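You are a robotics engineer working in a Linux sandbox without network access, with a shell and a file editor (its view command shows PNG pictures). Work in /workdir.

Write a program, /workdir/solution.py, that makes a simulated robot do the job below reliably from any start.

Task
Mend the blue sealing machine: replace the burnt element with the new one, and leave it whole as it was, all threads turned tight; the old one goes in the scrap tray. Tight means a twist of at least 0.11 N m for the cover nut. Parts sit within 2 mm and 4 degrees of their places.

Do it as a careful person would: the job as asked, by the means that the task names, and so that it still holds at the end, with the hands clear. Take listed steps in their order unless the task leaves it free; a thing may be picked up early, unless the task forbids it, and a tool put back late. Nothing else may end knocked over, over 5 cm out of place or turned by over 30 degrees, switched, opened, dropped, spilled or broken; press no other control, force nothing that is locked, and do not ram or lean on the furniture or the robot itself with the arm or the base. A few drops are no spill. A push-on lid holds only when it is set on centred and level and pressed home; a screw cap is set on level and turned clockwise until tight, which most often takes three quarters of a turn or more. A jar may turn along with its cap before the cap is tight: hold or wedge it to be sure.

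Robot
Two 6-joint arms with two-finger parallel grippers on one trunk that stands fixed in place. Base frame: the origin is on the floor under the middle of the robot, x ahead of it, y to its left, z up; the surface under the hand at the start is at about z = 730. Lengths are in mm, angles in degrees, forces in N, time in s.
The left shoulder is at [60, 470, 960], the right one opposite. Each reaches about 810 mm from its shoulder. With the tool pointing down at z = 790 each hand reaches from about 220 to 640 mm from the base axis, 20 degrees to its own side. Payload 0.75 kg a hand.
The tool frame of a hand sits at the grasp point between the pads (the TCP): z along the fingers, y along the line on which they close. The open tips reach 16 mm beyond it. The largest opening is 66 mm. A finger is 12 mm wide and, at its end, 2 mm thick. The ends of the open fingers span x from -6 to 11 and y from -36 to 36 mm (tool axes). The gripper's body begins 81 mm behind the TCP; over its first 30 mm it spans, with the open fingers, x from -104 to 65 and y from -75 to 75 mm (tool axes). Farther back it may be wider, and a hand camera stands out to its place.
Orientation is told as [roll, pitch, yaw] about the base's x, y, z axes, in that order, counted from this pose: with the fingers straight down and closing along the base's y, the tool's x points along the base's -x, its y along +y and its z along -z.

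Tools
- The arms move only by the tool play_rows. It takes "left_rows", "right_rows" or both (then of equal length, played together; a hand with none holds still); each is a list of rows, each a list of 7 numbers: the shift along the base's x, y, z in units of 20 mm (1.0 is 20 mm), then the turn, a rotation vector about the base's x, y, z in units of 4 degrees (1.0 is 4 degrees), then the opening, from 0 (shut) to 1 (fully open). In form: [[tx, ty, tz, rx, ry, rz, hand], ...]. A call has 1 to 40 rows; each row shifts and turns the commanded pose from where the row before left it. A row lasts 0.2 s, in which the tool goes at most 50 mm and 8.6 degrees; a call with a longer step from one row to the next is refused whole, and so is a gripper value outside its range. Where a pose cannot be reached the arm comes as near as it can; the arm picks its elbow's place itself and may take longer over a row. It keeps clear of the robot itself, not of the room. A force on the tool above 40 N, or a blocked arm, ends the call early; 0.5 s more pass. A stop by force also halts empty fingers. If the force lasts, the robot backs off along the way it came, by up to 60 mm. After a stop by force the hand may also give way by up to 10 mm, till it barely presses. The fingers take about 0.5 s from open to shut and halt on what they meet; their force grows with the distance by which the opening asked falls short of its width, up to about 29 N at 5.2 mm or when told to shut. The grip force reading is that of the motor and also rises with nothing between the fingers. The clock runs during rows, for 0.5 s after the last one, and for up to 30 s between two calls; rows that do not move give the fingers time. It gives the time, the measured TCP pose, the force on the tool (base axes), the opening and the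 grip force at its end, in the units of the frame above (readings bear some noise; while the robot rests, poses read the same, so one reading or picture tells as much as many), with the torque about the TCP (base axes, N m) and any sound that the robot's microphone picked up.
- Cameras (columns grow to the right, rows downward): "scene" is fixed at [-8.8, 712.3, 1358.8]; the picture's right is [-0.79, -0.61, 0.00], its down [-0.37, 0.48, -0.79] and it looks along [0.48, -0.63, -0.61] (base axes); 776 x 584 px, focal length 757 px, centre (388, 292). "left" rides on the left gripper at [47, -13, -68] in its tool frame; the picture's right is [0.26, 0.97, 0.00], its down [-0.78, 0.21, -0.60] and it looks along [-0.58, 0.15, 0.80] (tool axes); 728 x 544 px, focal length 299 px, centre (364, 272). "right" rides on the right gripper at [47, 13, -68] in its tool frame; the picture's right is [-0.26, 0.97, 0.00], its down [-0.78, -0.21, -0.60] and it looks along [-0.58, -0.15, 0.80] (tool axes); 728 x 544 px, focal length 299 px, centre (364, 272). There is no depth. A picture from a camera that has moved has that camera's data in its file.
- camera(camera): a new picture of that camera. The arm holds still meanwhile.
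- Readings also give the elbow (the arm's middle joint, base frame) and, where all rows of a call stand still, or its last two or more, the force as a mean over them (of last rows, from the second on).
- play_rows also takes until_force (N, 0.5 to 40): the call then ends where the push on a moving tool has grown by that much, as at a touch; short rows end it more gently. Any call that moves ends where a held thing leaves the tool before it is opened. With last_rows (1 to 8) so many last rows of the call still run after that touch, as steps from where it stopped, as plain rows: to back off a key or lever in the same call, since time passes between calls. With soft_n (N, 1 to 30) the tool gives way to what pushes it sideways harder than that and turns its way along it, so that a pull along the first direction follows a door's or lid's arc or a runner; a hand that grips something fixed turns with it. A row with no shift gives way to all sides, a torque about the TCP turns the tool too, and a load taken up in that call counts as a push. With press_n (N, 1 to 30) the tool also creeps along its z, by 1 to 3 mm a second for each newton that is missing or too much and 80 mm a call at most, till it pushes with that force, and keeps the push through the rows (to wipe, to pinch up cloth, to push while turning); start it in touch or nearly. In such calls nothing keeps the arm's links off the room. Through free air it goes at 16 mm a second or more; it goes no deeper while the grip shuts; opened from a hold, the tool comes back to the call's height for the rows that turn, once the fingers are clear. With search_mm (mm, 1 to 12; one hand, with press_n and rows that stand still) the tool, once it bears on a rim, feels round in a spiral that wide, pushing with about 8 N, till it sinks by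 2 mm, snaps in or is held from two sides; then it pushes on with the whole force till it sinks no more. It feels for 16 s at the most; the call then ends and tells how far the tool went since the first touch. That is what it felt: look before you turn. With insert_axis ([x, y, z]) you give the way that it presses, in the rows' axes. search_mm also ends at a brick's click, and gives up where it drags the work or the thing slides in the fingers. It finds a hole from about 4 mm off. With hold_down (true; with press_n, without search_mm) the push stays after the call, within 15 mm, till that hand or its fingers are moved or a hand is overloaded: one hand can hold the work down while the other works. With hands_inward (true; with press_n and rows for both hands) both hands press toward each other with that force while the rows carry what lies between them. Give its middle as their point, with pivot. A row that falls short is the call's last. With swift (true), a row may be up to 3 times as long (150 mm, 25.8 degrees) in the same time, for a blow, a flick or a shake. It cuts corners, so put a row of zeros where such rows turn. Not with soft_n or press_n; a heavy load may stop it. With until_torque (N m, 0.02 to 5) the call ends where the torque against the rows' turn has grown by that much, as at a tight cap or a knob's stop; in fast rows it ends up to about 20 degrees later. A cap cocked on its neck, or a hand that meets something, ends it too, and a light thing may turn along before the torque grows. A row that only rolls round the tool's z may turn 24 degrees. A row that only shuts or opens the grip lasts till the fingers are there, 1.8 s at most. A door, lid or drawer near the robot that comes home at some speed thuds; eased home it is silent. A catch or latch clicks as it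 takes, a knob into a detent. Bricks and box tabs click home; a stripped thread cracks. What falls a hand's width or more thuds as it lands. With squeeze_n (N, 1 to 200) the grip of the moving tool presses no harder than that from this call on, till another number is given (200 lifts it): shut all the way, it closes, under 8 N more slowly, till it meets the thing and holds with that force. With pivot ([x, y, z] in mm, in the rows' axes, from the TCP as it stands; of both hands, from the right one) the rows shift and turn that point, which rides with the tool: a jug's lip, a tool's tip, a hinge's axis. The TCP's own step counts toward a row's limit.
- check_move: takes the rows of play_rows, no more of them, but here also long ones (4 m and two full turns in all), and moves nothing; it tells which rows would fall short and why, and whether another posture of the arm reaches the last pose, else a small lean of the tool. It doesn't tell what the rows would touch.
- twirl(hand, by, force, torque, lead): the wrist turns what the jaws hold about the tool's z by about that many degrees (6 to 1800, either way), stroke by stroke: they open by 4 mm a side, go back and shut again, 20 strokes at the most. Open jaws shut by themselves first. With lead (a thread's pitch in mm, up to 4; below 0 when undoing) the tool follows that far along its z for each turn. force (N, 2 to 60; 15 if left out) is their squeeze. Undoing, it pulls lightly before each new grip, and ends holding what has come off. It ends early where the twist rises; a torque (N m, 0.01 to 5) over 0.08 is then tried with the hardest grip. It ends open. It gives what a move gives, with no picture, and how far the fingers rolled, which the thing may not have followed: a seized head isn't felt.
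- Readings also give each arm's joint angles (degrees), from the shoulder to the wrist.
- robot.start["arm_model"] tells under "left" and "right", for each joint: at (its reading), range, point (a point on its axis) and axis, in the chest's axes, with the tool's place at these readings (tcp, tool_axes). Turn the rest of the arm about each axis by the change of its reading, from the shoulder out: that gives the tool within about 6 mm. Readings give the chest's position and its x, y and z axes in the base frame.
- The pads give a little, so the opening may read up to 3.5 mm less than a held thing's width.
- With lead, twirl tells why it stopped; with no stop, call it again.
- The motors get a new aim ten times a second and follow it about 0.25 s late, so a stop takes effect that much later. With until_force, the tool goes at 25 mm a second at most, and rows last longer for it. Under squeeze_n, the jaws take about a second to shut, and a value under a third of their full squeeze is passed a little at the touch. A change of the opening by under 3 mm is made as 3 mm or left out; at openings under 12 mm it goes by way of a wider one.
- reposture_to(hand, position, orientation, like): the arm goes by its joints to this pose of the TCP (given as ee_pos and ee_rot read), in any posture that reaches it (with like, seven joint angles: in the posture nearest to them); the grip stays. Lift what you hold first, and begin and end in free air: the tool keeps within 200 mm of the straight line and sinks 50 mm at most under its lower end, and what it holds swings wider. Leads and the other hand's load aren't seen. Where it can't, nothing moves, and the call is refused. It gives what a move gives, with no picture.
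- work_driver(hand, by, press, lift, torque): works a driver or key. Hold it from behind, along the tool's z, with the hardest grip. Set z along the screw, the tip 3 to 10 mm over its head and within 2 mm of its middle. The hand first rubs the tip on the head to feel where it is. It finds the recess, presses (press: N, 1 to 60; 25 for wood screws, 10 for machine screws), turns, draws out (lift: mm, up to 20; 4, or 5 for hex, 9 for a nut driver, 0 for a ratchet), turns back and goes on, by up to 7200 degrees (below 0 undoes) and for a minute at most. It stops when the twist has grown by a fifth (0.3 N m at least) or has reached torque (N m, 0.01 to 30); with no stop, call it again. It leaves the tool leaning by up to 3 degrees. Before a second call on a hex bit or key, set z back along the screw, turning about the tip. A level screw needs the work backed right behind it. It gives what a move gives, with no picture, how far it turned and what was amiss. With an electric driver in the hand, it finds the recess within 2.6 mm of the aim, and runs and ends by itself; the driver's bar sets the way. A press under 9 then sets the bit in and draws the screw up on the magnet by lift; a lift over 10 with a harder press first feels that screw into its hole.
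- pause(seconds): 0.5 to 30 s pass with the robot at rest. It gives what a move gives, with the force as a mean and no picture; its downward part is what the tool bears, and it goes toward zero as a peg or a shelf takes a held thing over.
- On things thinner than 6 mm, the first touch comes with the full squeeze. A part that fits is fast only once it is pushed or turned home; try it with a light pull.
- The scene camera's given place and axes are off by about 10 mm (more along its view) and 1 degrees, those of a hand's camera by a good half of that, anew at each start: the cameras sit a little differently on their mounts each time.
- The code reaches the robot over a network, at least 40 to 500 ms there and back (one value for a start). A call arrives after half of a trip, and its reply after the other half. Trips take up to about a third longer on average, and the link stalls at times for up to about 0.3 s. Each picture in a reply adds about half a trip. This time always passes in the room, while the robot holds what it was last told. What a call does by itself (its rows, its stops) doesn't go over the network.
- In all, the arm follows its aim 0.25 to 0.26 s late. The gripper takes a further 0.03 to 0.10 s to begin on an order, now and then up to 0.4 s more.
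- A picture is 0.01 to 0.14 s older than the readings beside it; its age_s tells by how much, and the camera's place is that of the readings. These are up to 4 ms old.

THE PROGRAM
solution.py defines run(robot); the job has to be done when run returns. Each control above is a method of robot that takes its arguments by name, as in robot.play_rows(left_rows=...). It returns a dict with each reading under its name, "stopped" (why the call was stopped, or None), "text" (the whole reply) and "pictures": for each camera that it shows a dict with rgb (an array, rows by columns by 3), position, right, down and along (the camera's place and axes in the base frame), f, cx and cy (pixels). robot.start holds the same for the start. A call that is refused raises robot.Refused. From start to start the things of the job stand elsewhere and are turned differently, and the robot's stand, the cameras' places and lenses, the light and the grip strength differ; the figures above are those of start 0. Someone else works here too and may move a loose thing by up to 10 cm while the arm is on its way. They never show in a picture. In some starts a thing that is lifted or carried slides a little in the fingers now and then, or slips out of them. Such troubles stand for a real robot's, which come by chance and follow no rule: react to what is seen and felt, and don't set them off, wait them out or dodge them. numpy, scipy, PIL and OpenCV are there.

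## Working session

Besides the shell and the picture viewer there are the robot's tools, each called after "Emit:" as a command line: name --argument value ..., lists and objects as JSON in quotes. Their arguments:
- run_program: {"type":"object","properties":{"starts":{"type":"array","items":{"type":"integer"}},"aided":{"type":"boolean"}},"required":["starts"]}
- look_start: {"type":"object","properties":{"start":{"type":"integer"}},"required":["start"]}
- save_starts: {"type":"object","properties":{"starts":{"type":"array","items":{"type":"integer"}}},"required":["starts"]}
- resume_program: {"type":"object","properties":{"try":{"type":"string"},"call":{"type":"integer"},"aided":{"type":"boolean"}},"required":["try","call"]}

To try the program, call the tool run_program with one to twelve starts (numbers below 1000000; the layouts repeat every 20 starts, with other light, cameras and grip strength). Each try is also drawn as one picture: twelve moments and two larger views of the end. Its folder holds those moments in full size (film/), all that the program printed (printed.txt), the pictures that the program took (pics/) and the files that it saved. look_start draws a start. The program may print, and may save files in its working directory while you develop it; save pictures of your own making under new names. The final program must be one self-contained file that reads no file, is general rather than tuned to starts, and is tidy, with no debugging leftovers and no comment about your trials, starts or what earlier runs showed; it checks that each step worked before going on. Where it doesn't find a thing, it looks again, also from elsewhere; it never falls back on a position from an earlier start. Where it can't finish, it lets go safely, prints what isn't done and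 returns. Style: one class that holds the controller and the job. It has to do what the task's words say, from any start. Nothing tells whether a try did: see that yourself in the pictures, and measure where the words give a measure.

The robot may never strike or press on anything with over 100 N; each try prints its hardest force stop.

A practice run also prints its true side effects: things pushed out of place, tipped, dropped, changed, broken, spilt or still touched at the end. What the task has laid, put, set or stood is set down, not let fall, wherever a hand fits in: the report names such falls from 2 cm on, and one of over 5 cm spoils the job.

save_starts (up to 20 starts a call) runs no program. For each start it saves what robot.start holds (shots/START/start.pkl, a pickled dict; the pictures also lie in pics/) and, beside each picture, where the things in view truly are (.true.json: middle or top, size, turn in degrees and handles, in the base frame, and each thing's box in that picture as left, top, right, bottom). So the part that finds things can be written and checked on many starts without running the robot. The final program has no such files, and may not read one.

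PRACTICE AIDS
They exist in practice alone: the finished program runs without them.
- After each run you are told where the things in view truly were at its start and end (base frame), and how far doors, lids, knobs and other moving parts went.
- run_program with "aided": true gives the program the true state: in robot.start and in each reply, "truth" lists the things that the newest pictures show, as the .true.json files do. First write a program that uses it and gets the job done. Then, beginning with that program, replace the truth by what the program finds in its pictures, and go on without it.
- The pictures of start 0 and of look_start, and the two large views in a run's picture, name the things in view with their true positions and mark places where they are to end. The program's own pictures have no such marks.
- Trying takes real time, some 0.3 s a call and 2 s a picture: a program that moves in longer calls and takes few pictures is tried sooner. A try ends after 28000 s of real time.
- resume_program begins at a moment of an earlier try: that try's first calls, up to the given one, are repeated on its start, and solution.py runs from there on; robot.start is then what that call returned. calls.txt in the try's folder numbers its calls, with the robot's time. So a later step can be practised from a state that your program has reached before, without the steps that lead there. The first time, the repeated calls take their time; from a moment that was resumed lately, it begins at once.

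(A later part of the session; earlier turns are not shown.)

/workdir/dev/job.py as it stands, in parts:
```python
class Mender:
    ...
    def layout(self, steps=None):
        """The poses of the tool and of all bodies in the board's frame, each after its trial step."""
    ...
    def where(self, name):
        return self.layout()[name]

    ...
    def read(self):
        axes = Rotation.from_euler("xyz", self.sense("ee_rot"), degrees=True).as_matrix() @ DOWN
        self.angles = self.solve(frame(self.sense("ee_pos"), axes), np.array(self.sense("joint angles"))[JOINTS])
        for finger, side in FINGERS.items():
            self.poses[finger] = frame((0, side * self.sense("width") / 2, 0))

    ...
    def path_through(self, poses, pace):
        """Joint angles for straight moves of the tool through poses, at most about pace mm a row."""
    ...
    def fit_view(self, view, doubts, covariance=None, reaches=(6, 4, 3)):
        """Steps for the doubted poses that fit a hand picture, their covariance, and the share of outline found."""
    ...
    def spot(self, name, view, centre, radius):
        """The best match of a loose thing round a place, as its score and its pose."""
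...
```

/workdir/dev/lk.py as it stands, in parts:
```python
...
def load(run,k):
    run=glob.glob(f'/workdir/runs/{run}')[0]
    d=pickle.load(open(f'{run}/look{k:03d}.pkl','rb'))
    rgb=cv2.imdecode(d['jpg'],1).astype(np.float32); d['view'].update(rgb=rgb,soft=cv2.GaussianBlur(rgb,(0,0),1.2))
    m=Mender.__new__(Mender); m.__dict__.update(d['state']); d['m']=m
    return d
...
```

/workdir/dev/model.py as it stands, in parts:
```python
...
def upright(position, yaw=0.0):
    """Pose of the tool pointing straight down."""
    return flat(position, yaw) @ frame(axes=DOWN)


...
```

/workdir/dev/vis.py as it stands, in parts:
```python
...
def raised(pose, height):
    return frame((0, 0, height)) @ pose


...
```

```bash
cd /workdir; cat > /tmp/prof.py <<'EOF'
exec(open('/workdir/dev/lk.py').read().split("if __name__")[0])
import time, cProfile, pstats
tl=ts=0;nl=ns=0
pr=cProfile.Profile()
for k in range(9,150,6):
    d=load('030_start1',k); m=d['m']
    t=time.process_time()
    pr.enable()
    if 'spot' in d:
        name,(s,p)=d['spot']; m.spot(name,d['view'],m.where('tool')[:3,3],260); ts+=time.process_time()-t; ns+=1
    else:
        m.fit_view(d['view'],d['doubts']); tl+=time.process_time()-t; nl+=1
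    pr.disable()
print(tl/nl,nl,ts/max(ns,1),ns)
pstats.Stats(pr).sort_stats('cumtime').print_stats(18)
t=time.process_time(); p=m.path_through([raised(m.where('tool'),50), upright((-100,100,145),0)],25); print(len(p),time.process_time()-t)
t=time.process_time(); p=m.path_through([raised(m.where('tool'),2)],25); print(len(p),time.process_time()-t)
t=time.process_time(); 
for i in range(100): m.layout()
print((time.process_time()-t)/100)
EOF
python3 /tmp/prof.py 2>&1 | cut -c1-150; ls runs/030_start1/pics | wc -l; grep -c camera runs/030_start1/calls.txt; ls runs/030_start1/look* | wc -l
```

```text
Traceback (most recent call last):
  File "/tmp/prof.py", line 6, in <module>
    d=load('030_start1',k); m=d['m']
  File "<string>", line 8, in load
FileNotFoundError: [Errno 2] No such file or directory: '/workdir/runs/030_start1/look141.pkl'
278
136
139
```

```bash
cd /workdir; sed -i 's/range(9,150,6)/range(9,139,5)/' /tmp/prof.py; python3 /tmp/prof.py 2>&1 | cut -c1-150
```

```text
0.10351921725 24 0.9996743965000001 2
         904071 function calls (904001 primitive calls) in 3.235 seconds

   Ordered by: cumulative time
   List reduced from 168 to 18 due to restriction <18>

   ncalls  tottime  percall  cumtime  percall filename:lineno(function)
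       24    0.005    0.000    2.215    0.092 <string>:241(fit_view)
       24    0.037    0.002    1.551    0.065 <string>:211(fit)
    25027    0.725    0.000    1.546    0.000 <string>:114(hidden)
      748    0.178    0.000    1.423    0.002 <string>:126(outline)
        2    0.022    0.011    1.018    0.509 <string>:300(spot)
        3    0.001    0.000    0.954    0.318 <string>:295(match)
        3    0.160    0.053    0.953    0.318 <string>:250(match_marks)
    91722    0.647    0.000    0.647    0.000 {method 'reduce' of 'numpy.ufunc' objects}
       40    0.058    0.001    0.638    0.016 <string>:194(best_step)
    25051    0.010    0.000    0.297    0.000 {method 'max' of 'numpy.ndarray' objects}
    25027    0.009    0.000    0.273    0.000 {method 'min' of 'numpy.ndarray' objects}
     1280    0.166    0.000    0.239    0.000 {built-in method builtins.sum}
    40751    0.220    0.000    0.230    0.000 <string>:57(apply)
     1288    0.019    0.000    0.203    0.000 <string>:247(poses)
      380    0.061    0.000    0.187    0.000 <string>:172(find_edges)
     1295    0.033    0.000    0.177    0.000 <string>:25(layout)


14 0.016638114000000037
1 0.002626368999999684
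7.609897000000033e-05
```

Emit:
run_program --starts '[22,27,24,30,33,35]' --aided true

```text
start 22: the program ran to its end; ended at 1541 s after 720 calls; force stops 0; side effects: none; picture: runs/031_start22/film.png
truly, at the start (base frame, mm): new element middle [265.0, 300.0, 756.0], turned -90.0 degrees; non-stick cover middle [380.0, 190.0, 803.0], turned -90.0 degrees; terminal cap middle [380.0, 278.0, 815.0], turned -90.0 degrees; terminal cap middle [380.0, 102.0, 815.0], turned -90.0 degrees; cover nut middle [352.0, 232.0, 807.0], turned -90.0 degrees; cover nut middle [408.0, 148.0, 807.0], turned -90.0 degrees; burnt element middle [380.0, 190.0, 805.0], turned -90.0 degrees; scrap tray top [260.0, 20.0, 744.0], turned -90.0 degrees; sealing machine arm middle [380.0, -63.0, 843.0], turned to 178.0 degrees (shut 0.0, open 178.0); scrap tray middle [260.0, 20.0, 751.0], turned -90.0 degrees; blue sealing machine middle [376.0, 190.0, 794.0], turned -90.0 degrees; sealer repair work board middle [305.0, 170.0, 742.0], turned -90.0 degrees; sealer repair leaflet middle [630.0, 110.0, 863.0], turned -87.0 degrees; kitchen scale tare button middle [464.0, 795.0, 779.0], slid to -0.0 (shut 0.0, open 2.0)
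truly, at the end (base frame, mm): new element middle [379.0, 192.0, 805.0], turned -89.0 degrees; non-stick cover middle [379.0, 193.0, 803.0], turned -89.0 degrees; terminal cap middle [378.0, 280.0, 815.0], turned -90.0 degrees; terminal cap middle [379.0, 104.0, 815.0], turned -90.0 degrees; cover nut middle [350.0, 234.0, 807.0], turned 91.0 degrees; cover nut middle [407.0, 151.0, 807.0], turned 116.0 degrees; blue sealing machine middle [374.0, 192.0, 794.0], turned -89.0 degrees; sealer repair work board middle [305.0, 170.0, 742.0], turned -90.0 degrees; sealing machine arm middle [381.0, -60.0, 843.0], turned to 178.0 degrees (shut 0.0, open 178.0); scrap tray middle [260.0, 20.0, 751.0], turned -90.0 degrees; sealer repair leaflet middle [630.0, 110.0, 863.0], turned -87.0 degrees
truly, parts that move: sealing machine arm turns from 0 (shut) to 178 (open) degrees: 178 at the start, 178 to 178 on the way, 178 at the end; kitchen scale tare button slides from 0 (shut) to 2 (open) mm: -0 at the start, -0 to -0 on the way, -0 at the end
The sealer is mended.

start 27: the program ran to its end; ended at 513 s after 291 calls; force stops 0; side effects: seal cover is still touched; picture: runs/031_start27/film.png
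truly, at the start (base frame, mm): new element middle [315.0, -50.0, 756.0], turned -90.0 degrees; non-stick cover middle [430.0, -160.0, 803.0], turned -90.0 degrees; terminal cap middle [430.0, -72.0, 815.0], turned -90.0 degrees; terminal cap middle [430.0, -248.0, 815.0], turned -90.0 degrees; cover nut middle [402.0, -118.0, 807.0], turned -90.0 degrees; cover nut middle [458.0, -202.0, 807.0], turned -90.0 degrees; burnt element middle [430.0, -160.0, 805.0], turned -90.0 degrees; scrap tray top [310.0, -330.0, 744.0], turned -90.0 degrees; sealing machine arm middle [430.0, -413.0, 843.0], turned to 178.0 degrees (shut 0.0, open 178.0); blue sealing machine middle [425.0, -160.0, 794.0], turned -90.0 degrees; sealer repair work board middle [355.0, -180.0, 742.0], turned -90.0 degrees; scrap tray middle [310.0, -330.0, 751.0], turned -90.0 degrees; sealer repair leaflet middle [673.0, -128.0, 863.0], turned -95.0 degrees
truly, at the end (base frame, mm): new element middle [315.0, -50.0, 756.0], turned -90.0 degrees; non-stick cover middle [482.0, -310.0, 949.0], turned 3.0 degrees; terminal cap middle [421.0, -73.0, 815.0], turned -88.0 degrees; terminal cap middle [428.0, -249.0, 815.0], turned -88.0 degrees; cover nut middle [355.0, -99.0, 748.0], turned 142.0 degrees; cover nut middle [274.0, -133.0, 748.0], turned 140.0 degrees; burnt element middle [425.0, -161.0, 805.0], turned -88.0 degrees; scrap tray top [310.0, -330.0, 744.0], turned -90.0 degrees; sealing machine arm middle [435.0, -413.0, 843.0], turned to 178.0 degrees (shut 0.0, open 178.0); blue sealing machine middle [420.0, -161.0, 794.0], turned -88.0 degrees; sealer repair leaflet middle [673.0, -128.0, 863.0], turned -95.0 degrees; scrap tray middle [310.0, -330.0, 751.0], turned -90.0 degrees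; sealer repair work board middle [355.0, -180.0, 742.0], turned -90.0 degrees; kitchen scale tare button middle [514.0, 445.0, 779.0], slid to -0.0 (shut 0.0, open 2.0); marker pen middle [510.0, 630.0, 769.0], turned -172.0 degrees; kitchen scale middle [600.0, 500.0, 769.0], turned -90.0 degrees
truly, parts that move: sealing machine arm turns from 0 (shut) to 178 (open) degrees: 178 at the start, 178 to 178 on the way, 178 at the end; kitchen scale tare button slides from 0 (shut) to 2 (open) mm: -0 at the start, -0 to -0 on the way, -0 at the end
mishap t=478 call 275 ('park', 'cover') something is in the way of the cover
mishap t=497 call 283 ('park', 'cover') there is no room for the cover
mishap t=513 call 291 ('park', 'cover') there is no room for the cover
Stopped: there is no room for the cover. Not done: park cover; park cap 1; park cap 2; scrap old element; fit new element; fit cap 1; fit cap 2; fit cover; fit nut 1; tighten nut 1; fit nut 2; tighten nut 2; inspect sealer

start 24: the program ran to its end; ended at 1692 s after 793 calls; force stops 0; side effects: none; picture: runs/031_start24/film.png
truly, at the start (base frame, mm): new element middle [265.0, 250.0, 756.0], turned -90.0 degrees; non-stick cover middle [380.0, 140.0, 803.0], turned -90.0 degrees; terminal cap middle [380.0, 228.0, 815.0], turned -90.0 degrees; terminal cap middle [380.0, 52.0, 815.0], turned -90.0 degrees; cover nut middle [352.0, 182.0, 807.0], turned -90.0 degrees; cover nut middle [408.0, 98.0, 807.0], turned -90.0 degrees; burnt element middle [380.0, 140.0, 805.0], turned -90.0 degrees; scrap tray top [260.0, -30.0, 744.0], turned -90.0 degrees; sealing machine arm middle [380.0, -113.0, 843.0], turned to 178.0 degrees (shut 0.0, open 178.0); scrap tray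 middle [260.0, -30.0, 751.0], turned -90.0 degrees; blue sealing machine middle [376.0, 140.0, 794.0], turned -90.0 degrees; sealer repair work board middle [305.0, 120.0, 742.0], turned -90.0 degrees; sealer repair leaflet middle [615.0, 116.0, 863.0], turned -92.0 degrees
truly, at the end (base frame, mm): new element middle [380.0, 141.0, 805.0], turned -90.0 degrees; non-stick cover middle [380.0, 141.0, 803.0], turned -90.0 degrees; terminal cap middle [379.0, 230.0, 815.0], turned -90.0 degrees; terminal cap middle [380.0, 54.0, 815.0], turned -102.0 degrees; cover nut middle [351.0, 184.0, 807.0], turned 95.0 degrees; cover nut middle [407.0, 100.0, 807.0], turned 73.0 degrees; burnt element middle [262.0, -33.0, 746.0], turned -90.0 degrees; blue sealing machine middle [375.0, 142.0, 794.0], turned -90.0 degrees; sealer repair work board middle [305.0, 120.0, 742.0], turned -90.0 degrees; sealing machine arm middle [380.0, -111.0, 843.0], turned to 178.0 degrees (shut 0.0, open 178.0); sealer repair leaflet middle [615.0, 116.0, 863.0], turned -92.0 degrees; scrap tray middle [260.0, -30.0, 751.0], turned -90.0 degrees
truly, parts that move: sealing machine arm turns from 0 (shut) to 178 (open) degrees: 178 at the start, 178 to 178 on the way, 178 at the end; kitchen scale tare button slides from 0 (shut) to 2 (open) mm: -0 at the start, -0 to -0 on the way, -0 at the end
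mishap t=610 call 296 ('park', 'cover') a move was stopped: stopped in row 26 (left hand): the held thing left the tool; the commanded pose is now the measured one
The sealer is mended.

start 30: the program ran to its end; ended at 977 s after 527 calls; force stops 0; side effects: none; picture: runs/031_start30/film.png
truly, at the start (base frame, mm): new element middle [315.0, -50.0, 756.0], turned -90.0 degrees; non-stick cover middle [430.0, -160.0, 803.0], turned -90.0 degrees; terminal cap middle [430.0, -72.0, 815.0], turned -90.0 degrees; terminal cap middle [430.0, -248.0, 815.0], turned -90.0 degrees; cover nut middle [402.0, -118.0, 807.0], turned -90.0 degrees; cover nut middle [458.0, -202.0, 807.0], turned -90.0 degrees; burnt element middle [430.0, -160.0, 805.0], turned -90.0 degrees; scrap tray top [310.0, -330.0, 744.0], turned -90.0 degrees; sealing machine arm middle [430.0, -413.0, 843.0], turned to 178.0 degrees (shut 0.0, open 178.0); scrap tray middle [310.0, -330.0, 751.0], turned -90.0 degrees; blue sealing machine middle [425.0, -160.0, 794.0], turned -90.0 degrees; sealer repair work board middle [355.0, -180.0, 742.0], turned -90.0 degrees; sealer repair leaflet middle [695.0, -189.0, 863.0], turned -98.0 degrees
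truly, at the end (base frame, mm): new element middle [425.0, -161.0, 805.0], turned -88.0 degrees; non-stick cover middle [234.0, -553.0, 746.0], turned -89.0 degrees; terminal cap middle [421.0, -73.0, 815.0], turned -88.0 degrees; terminal cap middle [428.0, -249.0, 815.0], turned -87.0 degrees; cover nut middle [355.0, -101.0, 748.0], turned 97.0 degrees; cover nut middle [275.0, -147.0, 748.0], turned 132.0 degrees; burnt element middle [310.0, -330.0, 746.0], turned -90.0 degrees; scrap tray top [311.0, -330.0, 744.0], turned -90.0 degrees; sealing machine arm middle [435.0, -413.0, 843.0], turned to 178.0 degrees (shut 0.0, open 178.0); scrap tray middle [311.0, -330.0, 751.0], turned -90.0 degrees; sealer repair leaflet middle [695.0, -189.0, 863.0], turned -98.0 degrees; blue sealing machine middle [420.0, -161.0, 794.0], turned -88.0 degrees; sealer repair work board middle [355.0, -180.0, 742.0], turned -90.0 degrees; kitchen scale tare button middle [514.0, 445.0, 779.0], slid to -0.0 (shut 0.0, open 2.0); marker pen middle [510.0, 630.0, 769.0], turned -172.0 degrees; kitchen scale middle [600.0, 500.0, 769.0], turned -90.0 degrees
truly, parts that move: sealing machine arm turns from 0 (shut) to 178 (open) degrees: 178 at the start, 178 to 178 on the way, 178 at the end; kitchen scale tare button slides from 0 (shut) to 2 (open) mm: -0 at the start, -0 to -0 on the way, -0 at the end
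mishap t=807 call 450 ('fit', 'cover') the cover is not where it was
mishap t=896 call 489 ('fit', 'cover') the cover was not found
mishap t=977 call 527 ('fit', 'cover') the cover was not found
Stopped: the cover was not found. Not done: fit cover; fit nut 1; tighten nut 1; fit nut 2; tighten nut 2; inspect sealer

start 33: the program ran to its end; ended at 185 s after 100 calls; force stops 0; side effects: none; picture: runs/031_start33/film.png
truly, at the start (base frame, mm): new element middle [265.0, 300.0, 756.0], turned -90.0 degrees; non-stick cover middle [380.0, 190.0, 803.0], turned -90.0 degrees; terminal cap middle [380.0, 278.0, 815.0], turned -90.0 degrees; terminal cap middle [380.0, 102.0, 815.0], turned -90.0 degrees; cover nut middle [352.0, 232.0, 807.0], turned -90.0 degrees; cover nut middle [408.0, 148.0, 807.0], turned -90.0 degrees; burnt element middle [380.0, 190.0, 805.0], turned -90.0 degrees; scrap tray top [260.0, 20.0, 744.0], turned -90.0 degrees; sealing machine arm middle [380.0, -62.0, 843.0], turned to 178.0 degrees (shut 0.0, open 178.0); scrap tray middle [260.0, 20.0, 751.0], turned -90.0 degrees; blue sealing machine middle [376.0, 190.0, 794.0], turned -90.0 degrees; sealer repair work board middle [305.0, 170.0, 742.0], turned -90.0 degrees; sealer repair leaflet middle [643.0, 155.0, 863.0], turned -80.0 degrees
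truly, at the end (base frame, mm): new element middle [265.0, 300.0, 756.0], turned -90.0 degrees; non-stick cover middle [380.0, 190.0, 803.0], turned -90.0 degrees; terminal cap middle [380.0, 278.0, 815.0], turned -90.0 degrees; terminal cap middle [380.0, 102.0, 815.0], turned -90.0 degrees; cover nut middle [352.0, 232.0, 809.0], turned -47.0 degrees; cover nut middle [408.0, 148.0, 807.0], turned -90.0 degrees; burnt element middle [380.0, 190.0, 805.0], turned -90.0 degrees; scrap tray top [260.0, 20.0, 744.0], turned -90.0 degrees; blue sealing machine middle [375.0, 190.0, 794.0], turned -90.0 degrees; sealer repair work board middle [305.0, 170.0, 742.0], turned -90.0 degrees; scrap tray middle [260.0, 20.0, 751.0], turned -90.0 degrees; sealer repair leaflet middle [643.0, 155.0, 863.0], turned -80.0 degrees; sealing machine arm middle [380.0, -63.0, 843.0], turned to 178.0 degrees (shut 0.0, open 178.0)
truly, parts that move: sealing machine arm turns from 0 (shut) to 178 (open) degrees: 178 at the start, 178 to 178 on the way, 178 at the end; kitchen scale tare button slides from 0 (shut) to 2 (open) mm: -0 at the start, -0 to -0 on the way, -0 at the end
mishap t=97 call 45 ('park', 'nut 1') the nut 1 is not on its stud
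mishap t=163 call 86 ('park', 'nut 1') the nut 1 is not on its stud
mishap t=185 call 100 ('park', 'nut 1') the nut 1 is not on its stud
Stopped: the nut 1 is not on its stud. Not done: park nut 1; park nut 2; park cover; park cap 1; park cap 2; scrap old element; fit new element; fit cap 1; fit cap 2; fit cover; fit nut 1; tighten nut 1; fit nut 2; tighten nut 2; inspect sealer

start 35: the program ran to its end; ended at 1531 s after 706 calls; force stops 0; side effects: none; picture: runs/031_start35/film.png
truly, at the start (base frame, mm): new element middle [265.0, 300.0, 756.0], turned -90.0 degrees; non-stick cover middle [380.0, 190.0, 803.0], turned -90.0 degrees; terminal cap middle [380.0, 278.0, 815.0], turned -90.0 degrees; terminal cap middle [380.0, 102.0, 815.0], turned -90.0 degrees; cover nut middle [352.0, 232.0, 807.0], turned -90.0 degrees; cover nut middle [408.0, 148.0, 807.0], turned -90.0 degrees; burnt element middle [380.0, 190.0, 805.0], turned -90.0 degrees; scrap tray top [260.0, 20.0, 744.0], turned -90.0 degrees; sealing machine arm middle [380.0, -63.0, 843.0], turned to 178.0 degrees (shut 0.0, open 178.0); scrap tray middle [260.0, 20.0, 751.0], turned -90.0 degrees; blue sealing machine middle [376.0, 190.0, 794.0], turned -90.0 degrees; sealer repair work board middle [305.0, 170.0, 742.0], turned -90.0 degrees; sealer repair leaflet middle [630.0, 228.0, 863.0], turned -99.0 degrees
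truly, at the end (base frame, mm): new element middle [379.0, 191.0, 805.0], turned -90.0 degrees; non-stick cover middle [378.0, 192.0, 803.0], turned -90.0 degrees; terminal cap middle [378.0, 279.0, 815.0], turned -89.0 degrees; terminal cap middle [379.0, 103.0, 815.0], turned -90.0 degrees; cover nut middle [350.0, 233.0, 807.0], turned 109.0 degrees; cover nut middle [407.0, 149.0, 807.0], turned 120.0 degrees; burnt element middle [259.0, 19.0, 746.0], turned -90.0 degrees; scrap tray top [262.0, 20.0, 744.0], turned -90.0 degrees; blue sealing machine middle [374.0, 191.0, 794.0], turned -90.0 degrees; sealer repair work board middle [305.0, 170.0, 742.0], turned -90.0 degrees; sealing machine arm middle [380.0, -61.0, 843.0], turned to 178.0 degrees (shut 0.0, open 178.0); scrap tray middle [262.0, 20.0, 751.0], turned -90.0 degrees; sealer repair leaflet middle [630.0, 228.0, 863.0], turned -99.0 degrees
truly, parts that move: sealing machine arm turns from 0 (shut) to 178 (open) degrees: 178 at the start, 178 to 178 on the way, 178 at the end; kitchen scale tare button slides from 0 (shut) to 2 (open) mm: -0 at the start, -0 to -0 on the way, -0 at the end
The sealer is mended.
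```

```bash
cd /workdir/runs; for r in 031_*; do echo $r $(ls -l --time-style=full-iso $r/solution.py $r/log.txt | awk '{print $7}'); done; grep -vE "^      \." 031_start27/log.txt | tail -42 | cut -c1-260
```

```text
031_start22 07:42:16.342400850 07:19:52.059235642
031_start24 07:44:29.678457599 07:19:51.886209743
031_start27 07:28:20.626315519 07:20:16.759356660
031_start30 07:33:53.925321233 07:20:17.683479305
031_start33 07:22:22.866531033 07:19:50.579295590
031_start35 07:42:26.486401221 07:19:51.357269534
   wrench 70 False [ 3.26 -1.04 23.44]
look 34 [179] board:0.00[-0.09 -0.13 -0.16] sealer:0.97[ 0.1  -0.14  0.03] nut 2:0.88[1.1] len=304
   rise 1.12 [[355.0, -99.0, 748.0, 142.0, 0], [455.0, -202.0, 809.0, -55.0, 0]] [[422.0, -161.0, 794.0, -88.0, 0]]
look 35 [189] board:0.00[ 0.08 -0.02 -0.09] sealer:0.74[-0.54 -0.13  0.14] nut 2:0.91[1.03] len=318
   rise 2.15 [[355.0, -99.0, 748.0, 142.0, 0], [455.0, -202.0, 809.0, -84.0, 0]] [[422.0, -161.0, 794.0, -88.0, 0]]
look 36 [198] board:0.00[ 0.01 -0.   -0.17] sealer:0.74[ 0.22  0.3  -0.01] nut 2:0.94[0.97] len=318
   rise 3.11 [[355.0, -99.0, 748.0, 142.0, 0], [455.0, -202.0, 810.0, -105.0, 0]] [[422.0, -161.0, 794.0, -88.0, 0]]
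look 37 [208] board:0.00[ 0.48  0.02 -0.1 ] sealer:0.74[-0.13  0.01  0.04] nut 2:0.96[0.9] len=317
   rise 4.01 [[355.0, -99.0, 748.0, 142.0, 0], [455.0, -202.0, 811.0, -135.0, 0]] [[422.0, -161.0, 794.0, -88.0, 0]]
look 38 [216] board:0.00[ 0.14  0.01 -0.13] sealer:0.74[ 0.17  0.02 -0.02] nut 2:0.93[0.89] len=315
   rise 4.90 [[355.0, -99.0, 748.0, 142.0, 0], [455.0, -202.0, 812.0, -171.0, 0]] [[422.0, -161.0, 794.0, -88.0, 0]]
look 39 [225] board:0.00[ 0.08  0.02 -0.1 ] sealer:0.74[-0.22 -0.46  0.  ] nut 2:0.91[0.92] len=312
   rise 5.82 [[355.0, -99.0, 748.0, 142.0, 0], [455.0, -202.0, 813.0, 163.0, 0]] [[422.0, -161.0, 794.0, -88.0, 0]]
look 40 [234] board:0.00[ 0.11  0.05 -0.12] sealer:0.73[ 0.04  0.42 -0.07] nut 2:0.93[0.79] len=312
   rise 6.61 [[355.0, -99.0, 748.0, 142.0, 0], [456.0, -202.0, 813.0, 142.0, 0]] [[422.0, -161.0, 794.0, -88.0, 0]]
look 41 [237] board:0.00[-0.15 -0.04 -0.06] sealer:0.90[-0.08 -0.08 -0.09] len=370
look 42 [239] board:0.00[ 0.12  0.09 -0.24] sealer:0.83[ 0.25 -0.18  0.05] len=346
look 43 [241] board:0.00[ 0.11  0.06 -0.04] sealer:0.82[-0.39  0.13  0.03] len=340
look 44 [245] board:0.00[-0.22 -0.   -0.13] sealer:0.77[ 0.23 -0.13 -0.01] len=312
look 45 [249] board:0.00[0. 0. 0.] sealer:0.00[0. 0. 0.] nut 2:0.70[ 0.06 -0.04  0.31] len=61
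look 46 [255] board:0.00[-0.01 -0.01 -0.05] sealer:0.00[0. 0. 0.] nut 2:0.86[ 0.19  2.95 -0.  ] len=84
   truth new(315,-50,756;-90;0) cover(425,-161,803;-89;0) cap(423,-73,815;-88;0) cap(429,-249,815;-88;0) nut(355,-99,748;142;0) nut(274,-133,748;140;0) old(426,-161,805;-88;0) sealer(422,-161,794;-88;0) tray(310,-330,751;-90;0)
== checkpoint park_nut2 255 434.4
look 47 [258] board:0.00[-0.26  0.05  0.  ] sealer:0.05[-0.09 -1.04 -0.02] len=6
look 48 [260] board:0.00[-0.09  0.02 -0.02] sealer:0.89[-0.17  0.26 -0.12] len=339
look 49 [262] board:0.00[ 0.15  0.16 -0.23] sealer:0.81[ 0.17 -0.12 -0.09] len=246
look 50 [266] board:0.00[-0.03  0.09  0.05] sealer:0.76[-0.4  -0.09 -0.36] len=239
look 51 [269] board:0.00[-0.33 -0.04 -0.09] sealer:0.74[ 0.31 -0.07  0.16] len=245
look 52 [273] board:0.00[0. 0. 0.] sealer:0.00[0. 0. 0.] cover:0.11[ 0.15 -0.09  0.24  0.55  0.   -1.82] len=256
look 53 [273] board:0.00[ 0. -0. -0.] sealer:0.00[0. 0. 0.] cover:0.37[ 1.15 -1.61 26.03] len=236
== MISHAP ('park', 'cover') RuntimeError('something is in the way of the cover') put <- park <- attempt
== checkpoint mishap1 275 477.5
look 54 [279] board:0.00[-0.34  0.06 -0.  ] sealer:0.03[-0.07 -1.38 -0.01] len=4
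look 55 [281] board:0.00[-0.21 -0.01 -0.04] sealer:0.53[-1.31 -1.1   0.92] len=75
look 56 [283] board:0.00[ 0.12  0.   -0.04] sealer:0.31[ 1.15 -0.23 -0.13] len=41
== MISHAP ('park', 'cover') RuntimeError('there is no room for the cover') find_room <- park <- attempt
== checkpoint mishap2 283 497.4
look 57 [287] board:0.00[-0.05  0.05 -0.02] sealer:0.07[ 0.42 -0.96 -0.21] len=8
look 58 [289] board:0.00[ 0.25  0.07 -0.02] sealer:0.49[-0.08 -0.19  0.22] len=67
look 59 [291] board:0.00[ 0.13  0.   -0.05] sealer:0.28[ 1.01 -0.21 -0.28] len=38
== MISHAP ('park', 'cover') RuntimeError('there is no room for the cover') find_room <- park <- attempt
== checkpoint mishap3 291 513.3
```

View /workdir/runs/031_start27/film.png

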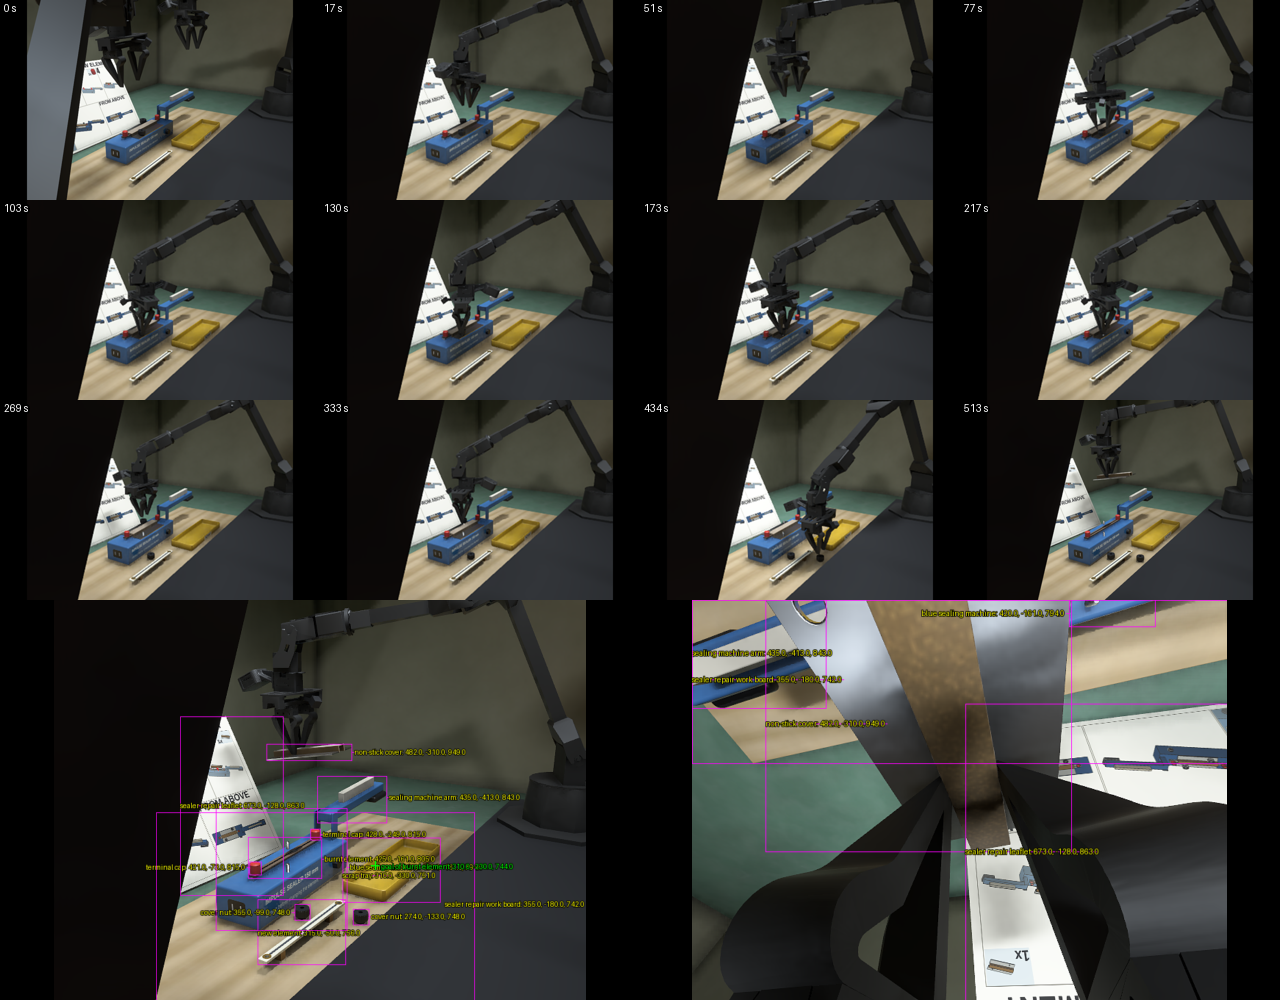

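```bash
cd /workdir; python3 dev/lk.py 2 1 031_start27:51,52,53,54; grep -n "" runs/031_start27/log.txt | sed -n '/look 51/,/mishap1/p' | cut -c1-250
```

```text
297:look 51 [269] board:0.00[-0.33 -0.04 -0.09] sealer:0.74[ 0.31 -0.07  0.16] len=245
298:      . [270] t=463.0 p=[-0.02 -0.39 77.23] yaw=-90.6 tilt=[-0.11  0.08] F=[-5.5, -4.8, 1.3] M=[0.16, -0.02, 0.14] w=21.4 g=21.0 lag=[-0.38  0.72 -0.42  0.39  0.12 -0.31]
299:      . [271] t=465.8 p=[-0.62 -1.32 88.03] yaw=-90.7 tilt=[-0.24  0.01] F=[3.9, 3.3, -7.7] M=[0.18, -0.13, 0.16] w=21.4 g=20.3 lag=[-0.27 -0.87 -0.95  0.36  0.99 -0.25]
300:      . [272] t=474.0 p=[-105.86 -388.24   40.16] yaw=-90.1 tilt=[ 0.49 -0.45] F=[0.6, -0.1, 5.9] M=[-0.03, 0.17, -0.02] w=21.4 g=21.1 lag=[-0.24  1.3   0.47  0.66 -0.36 -1.19]
301:look 52 [273] board:0.00[0. 0. 0.] sealer:0.00[0. 0. 0.] cover:0.11[ 0.15 -0.09  0.24  0.55  0.   -1.82] len=256
302:look 53 [273] board:0.00[ 0. -0. -0.] sealer:0.00[0. 0. 0.] cover:0.37[ 1.15 -1.61 26.03] len=236
303:      . [274] t=475.5 p=[-107.22 -386.01   27.59] yaw=-89.3 tilt=[0.17 0.22] F=[-0.6, -0.5, 12.7] M=[0.01, 0.21, -0.08] w=21.4 g=21.2 lag=[ 0.24  1.02  0.69 -0.03 -0.48  0.31]
304:      . [275] t=477.5 p=[-106.95 -386.36   25.64] yaw=-89.4 tilt=[ 0.46 -0.31] F=[-4.7, 0.0, 36.2] M=[0.35, 0.49, 0.0] w=21.4 g=20.8 lag=[ 0.2   2.4   0.53  0.38 -1.2   0.07]
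305:== MISHAP ('park', 'cover') RuntimeError('something is in the way of the cover') put <- park <- attempt
306:== checkpoint mishap1 275 477.5
```

View /tmp/a.png

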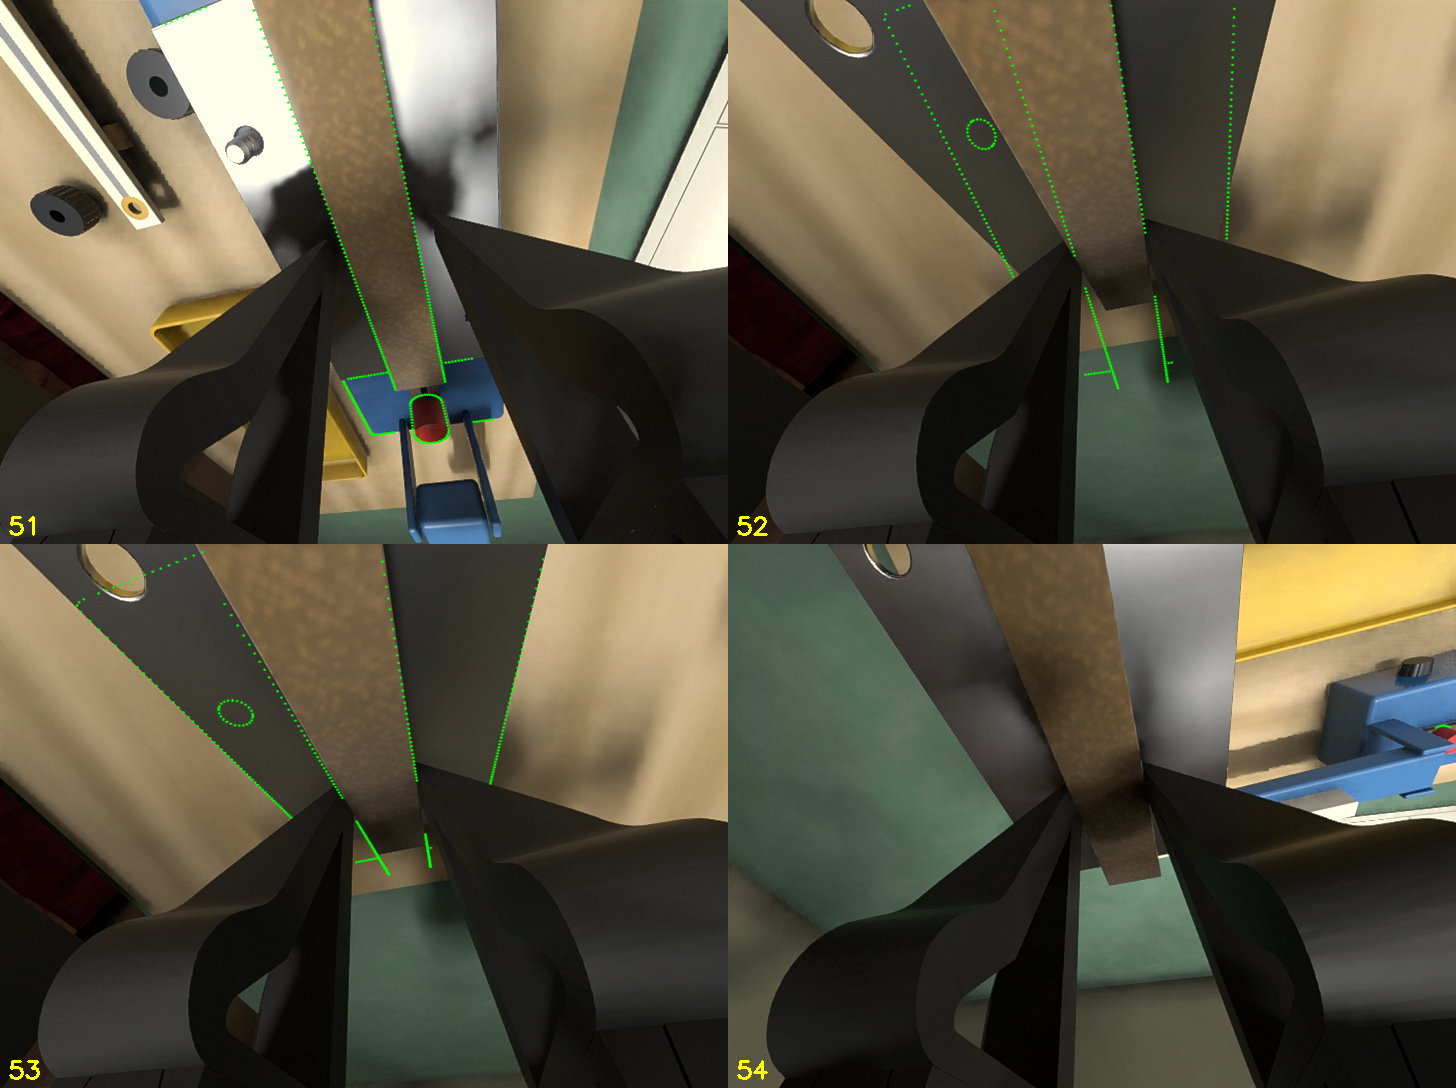

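```bash
cd /workdir; python3 - <<'EOF'
import json,glob
for s in (0,7):
  for f in sorted(glob.glob(f'shots/{s}/**/*scene*.true.json',recursive=True))[:1]:
    for t in json.load(open(f)): 
        if any(k in t['name'] for k in ('seal','cover','tray')): print(t)
EOF
grep -n "" runs/031_start24/log.txt | sed -n '/checkpoint park_nut2/,/checkpoint park_cover/p' | cut -c1-200
```

```text
307:== checkpoint park_nut2 278 567.9
308:      . [279] t=571.0 p=[-74.27  19.1  145.53] yaw=-0.6 tilt=[-1.16  0.3 ] F=[0.0, -0.9, -3.7] M=[-0.05, -0.02, -0.03] w=31.4 g=0.2 lag=[ 0.18 -0.68 -0.5  -0.44 -0.15  0.8 ]
309:      . [280] t=575.9 p=[  0.5  241.51 223.61] yaw=-0.1 tilt=[0.57 0.23] F=[-0.5, -1.2, -4.6] M=[-0.02, -0.12, 0.09] w=65.5 g=0.0 lag=[-0.17 -0.33 -0.38 -0.05 -0.21 -0.16]
310:look 50 [281] board:0.00[-0.61 -0.2   0.22] sealer:0.67[-0.03  0.67 -0.25] len=107
311:      . [282] t=581.3 p=[ 11.23   0.3  144.04] yaw=0.3 tilt=[-0.2   0.19] F=[-6.5, 8.3, -0.3] M=[-0.1, -0.06, -0.11] w=65.5 g=0.2 lag=[ 0.35  0.08 -0.07  0.05 -0.4   0.44]
312:look 51 [283] board:0.00[-0.28 -0.   -0.2 ] sealer:0.98[ 0.17 -0.05  0.08] len=327
313:      . [284] t=588.1 p=[  1.53   1.56 103.42] yaw=-90.3 tilt=[0.37 0.02] F=[1.1, -1.2, 3.1] M=[0.1, 0.12, 0.07] w=33.7 g=0.0 lag=[ 0.44  0.6   0.03 -0.12 -0.05  0.19]
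314:look 52 [285] board:0.00[-0.19  0.16 -0.1 ] sealer:0.99[-0.15 -0.98 -0.05] len=157
315:      . [286] t=590.2 p=[-0.13  1.55 91.81] yaw=-89.7 tilt=[-0.14  0.04] F=[-5.8, 5.8, 1.3] M=[0.15, 0.04, -0.09] w=33.7 g=0.0 lag=[ 0.57  0.66 -0.65 -0.03 -0.32  0.58]
316:      . [287] t=591.7 p=[ 0.45  1.03 90.2 ] yaw=-90.1 tilt=[0.14 0.35] F=[-6.2, 7.4, 1.1] M=[0.06, 0.07, 0.07] w=33.7 g=0.0 lag=[ 0.39  0.43 -0.53 -0.04 -0.25 -0.02]
317:      . [288] t=593.1 p=[-0.95  1.04 90.49] yaw=-90.2 tilt=[-0.25  0.33] F=[-1.4, 1.2, -3.8] M=[-0.05, -0.14, 0.07] w=33.7 g=0.1 lag=[ 0.18 -0.84 -0.28  0.12 -0.32 -0.01]
318:look 53 [289] board:0.00[-0.32  0.21 -0.12] sealer:0.98[-0.16  0.31  0.1 ] len=159
319:      . [290] t=595.2 p=[ 0.08 -0.99 77.36] yaw=-89.4 tilt=[ 0.14 -0.11] F=[-0.6, 1.7, 2.4] M=[-0.09, -0.08, -0.09] w=33.7 g=0.1 lag=[ 0.05  0.33  0.25  0.14 -0.11 -0.02]
320:      . [291] t=596.7 p=[-1.62  0.92 77.52] yaw=-89.4 tilt=[-0.39  0.46] F=[1.0, -0.5, -3.8] M=[-0.1, -0.04, 0.15] w=33.7 g=0.1 lag=[-0.11 -0.98  0.4   0.19 -0.7  -0.87]
321:      . [292] t=598.2 p=[-0.11 -2.08 78.37] yaw=-90.4 tilt=[ 0.06 -0.41] F=[4.1, -5.9, -2.8] M=[0.02, -0.07, 0.06] w=33.7 g=0.0 lag=[-0.2  -0.89  0.56 -0.1  -0.1  -0.09]
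322:look 54 [293] board:0.00[-0.2   0.27 -0.18] sealer:0.99[-0.14 -0.56 -0.03] len=150
323:      . [294] t=600.5 p=[ 0.21 -1.14 78.55] yaw=-90.6 tilt=[ 0.   -0.46] F=[5.2, -5.4, -0.5] M=[-0.02, 0.04, 0.02] w=21.5 g=33.4 lag=[-0.17 -0.8   0.52 -0.1  -0.13  0.15]
324:      . [295] t=603.6 p=[ 0.37 -1.03 91.63] yaw=-90.6 tilt=[-0.11 -0.16] F=[0.4, -0.5, -5.9] M=[-0.07, -0.03, -0.01] w=21.5 g=33.6 lag=[-0.14 -1.31  0.02  0.05 -0.08  0.05]
325:   [296] stopped in row 26 (left hand): the held thing left the tool; the commanded pose is now the measured one
326:      . [296] t=610.2 p=[ -8.12 237.5   41.74] yaw=-90.4 tilt=[ 0.93 -1.25] F=[2.3, -0.2, -0.3] M=[0.03, 0.09, -0.01] w=0.0 g=25.9 lag=[0.   0.68 0.5  0.   0.   0.  ]
327:== MISHAP ('park', 'cover') RuntimeError('a move was stopped: stopped in row 26 (left hand): the held thing left the tool; the commanded pose is now the measured one') move <- travel <- put <- par
328:== checkpoint mishap1 296 610.2
329:      . [297] t=611.7 p=[ -7.62 237.39  41.84] yaw=-90.4 tilt=[ 1.02 -1.25] F=[0.4, 0.2, -4.1] M=[0.05, 0.09, -0.03] w=0.0 g=26.2 lag=[-0.01 -0.    0.04  0.05  0.06 -0.06]
330:      . [298] t=614.2 p=[ -7.02 237.3   41.85] yaw=-90.4 tilt=[ 1.23 -1.34] F=[1.5, 0.1, 0.2] M=[0.06, 0.09, -0.01] w=8.1 g=0.1 lag=[ 0.02  0.01  0.   -0.01  0.3   0.03]
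331:      . [299] t=618.5 p=[ -4.05 236.8  149.81] yaw=-90.3 tilt=[ 1.93 -1.53] F=[0.3, 0.7, -5.3] M=[-0.08, -0.07, -0.06] w=8.1 g=0.0 lag=[ 0.23 -0.19  0.15 -0.24  0.07  0.36]
332:      . [300] t=624.8 p=[  3.04 237.87 224.9 ] yaw=-0.0 tilt=[0.05 0.48] F=[0.0, 0.6, -3.4] M=[0.01, -0.1, -0.14] w=65.9 g=0.0 lag=[-0.7  -1.03  1.09  0.74 -0.85 -0.22]
333:look 55 [301] board:0.00[-0.97 -0.13  0.21] sealer:0.77[ 0.12  1.74 -0.12] len=98
334:      . [302] t=628.2 p=[  4.44 235.62 146.84] yaw=0.6 tilt=[0.36 0.37] F=[0.3, -1.7, 3.4] M=[0.09, 0.11, 0.05] w=65.9 g=0.0 lag=[-0.76  0.3   1.18  1.   -0.56 -1.7 ]
335:look 56 [303] board:0.00[-1.1   0.03 -0.11] sealer:0.62[-0.22 -0.55  0.02] cover:0.99[0.9  2.02 0.02 0.09] len=331
336:      . [304] t=635.8 p=[ -5.66 240.95  46.52] yaw=-90.3 tilt=[ 0.36 -0.25] F=[0.3, -1.4, 3.2] M=[0.01, 0.11, 0.1] w=34.0 g=0.1 lag=[ 0.2   0.57  0.49 -0.07  0.04  0.58]
337:look 57 [305] board:0.00[-0.86  0.16 -0.63] sealer:0.27[-0.25 -0.64  0.45] cover:0.94[-0.65 -1.35  0.09 -0.1 ] len=307
338:      . [306] t=637.9 p=[ -7.32 240.09  35.02] yaw=-90.2 tilt=[0.13 0.02] F=[1.8, 0.8, 2.6] M=[0.01, 0.09, -0.05] w=34.0 g=0.2 lag=[ 0.65  0.6   0.47  0.02 -0.03  0.76]
339:      . [307] t=639.4 p=[ -8.34 236.87  34.03] yaw=-90.1 tilt=[0.02 0.01] F=[-2.5, 1.3, 1.2] M=[0.04, 0.1, -0.12] w=34.0 g=0.1 lag=[ 0.3   0.42 -0.18  0.46  0.26  0.17]
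340:look 58 [308] board:0.00[-0.17  0.06 -0.83] sealer:0.13[-0.61  0.04  0.36] cover:0.91[-0.15  0.23  0.    0.03] len=285
341:      . [309] t=641.5 p=[ -8.24 236.12  20.93] yaw=-90.2 tilt=[-0.07 -0.08] F=[1.4, -2.3, 3.2] M=[0.06, 0.08, 0.09] w=34.0 g=0.0 lag=[-0.23  0.5   0.66  0.27 -0.06 -0.44]
342:      . [310] t=643.0 p=[ -9.04 238.19  21.84] yaw=-90.8 tilt=[0.02 0.31] F=[4.8, -2.0, -4.5] M=[-0.05, -0.09, 0.12] w=34.0 g=0.0 lag=[-0.38 -0.51  0.41  0.54 -0.19 -0.65]
343:look 59 [311] board:0.00[-0.28  0.14 -0.94] sealer:0.05[-0.75 -0.32  0.24] cover:0.88[ 0.06 -0.1  -0.02 -0.05] len=268
344:      . [312] t=645.3 p=[ -8.78 238.45  22.05] yaw=-90.8 tilt=[-0.08 -0.05] F=[5.8, -2.0, -0.4] M=[0.12, 0.1, 0.08] w=21.5 g=33.3 lag=[-0.16 -0.42  0.37 -0.09 -0.15  0.06]
345:      . [313] t=648.4 p=[ -8.26 238.16  38.55] yaw=-90.8 tilt=[ 0.22 -0.05] F=[2.8, -0.4, -4.2] M=[0.02, 0.11, -0.03] w=21.5 g=33.3 lag=[-0.17 -0.57 -0.04  0.37  0.29 -0.51]
346:      . [314] t=653.9 p=[ 27.54 339.61  36.29] yaw=-89.7 tilt=[-0.55  0.02] F=[0.6, 1.3, 2.3] M=[-0.03, 0.1, -0.09] w=21.5 g=32.7 lag=[-0.18  0.7   0.12  0.22 -0.1  -0.33]
347:look 60 [315] board:0.00[-0. -0.  0.] sealer:0.00[0. 0. 0.] cover:0.88[-0.03  0.13  0.23 -0.08 -0.19  0.4 ] len=223
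348:      . [316] t=656.0 p=[ 26.6  337.34  25.34] yaw=-90.1 tilt=[-0.59 -0.18] F=[-6.1, 0.0, 2.4] M=[0.06, 0.1, 0.06] w=21.5 g=32.8 lag=[ 0.08  0.72 -0.96  0.08  0.38 -0.57]
349:      . [317] t=657.5 p=[ 33.81 338.61  28.22] yaw=-90.4 tilt=[-0.41  0.23] F=[-4.5, 0.7, 2.3] M=[-0.05, 0.03, -0.04] w=21.5 g=33.3 lag=[ 0.04  0.43  0.18  0.24 -0.25 -0.09]
350:      . [318] t=659.8 p=[ 35.38 337.73  21.66] yaw=-90.3 tilt=[ 0.3  -0.04] F=[0.3, -0.6, 4.6] M=[0.1, -0.05, 0.08] w=21.5 g=33.0 lag=[-0.19  0.78  0.71  0.26 -0.26 -0.55]
351:      . [319] t=661.3 p=[ 35.38 337.73  21.56] yaw=-90.3 tilt=[ 0.3  -0.04] F=[-2.3, 0.3, -1.9] M=[0.04, -0.14, 0.01] w=21.5 g=32.7 lag=[-0.   -0.02 -0.    0.    0.02 -0.  ]
352:      . [320] t=662.9 p=[ 35.29 337.73  21.75] yaw=-90.3 tilt=[ 0.2  -0.05] F=[-2.8, 0.8, -1.7] M=[-0.06, -0.1, 0.01] w=34.4 g=0.1 lag=[ 0.   -0.01  0.06 -0.   -0.15  0.  ]
353:      . [321] t=665.0 p=[ 37.57 337.94  44.83] yaw=-90.3 tilt=[ 0.2  -0.05] F=[-0.1, -1.5, -4.8] M=[0.0, -0.08, 0.1] w=34.4 g=0.0 lag=[ 0.03 -0.77  0.2   0.   -0.34  0.03]
354:look 61 [322] board:0.00[-1.21  0.14 -0.67] sealer:0.17[-0.61 -0.21  0.31] cover:0.94[ 4.23  0.1  -0.09 -0.05] len=278
355:   truth new(265,250,756;-90;0) cover(417,479,746;-90;0) cap(380,228,815;-90;0) cap(380,52,815;-90;0) nut(307,201,748;138;0) nut(305,157,748;121;0) old(380,140,805;-90;0) sealer(375,140,794;-90;0)
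356:== checkpoint park_cover 322 665.0Traceback (most recent call last):
  File "<stdin>", line 5, in <module>
  File "<stdin>", line 5, in <genexpr>
TypeError: string indices must be integers, not 'str'
```

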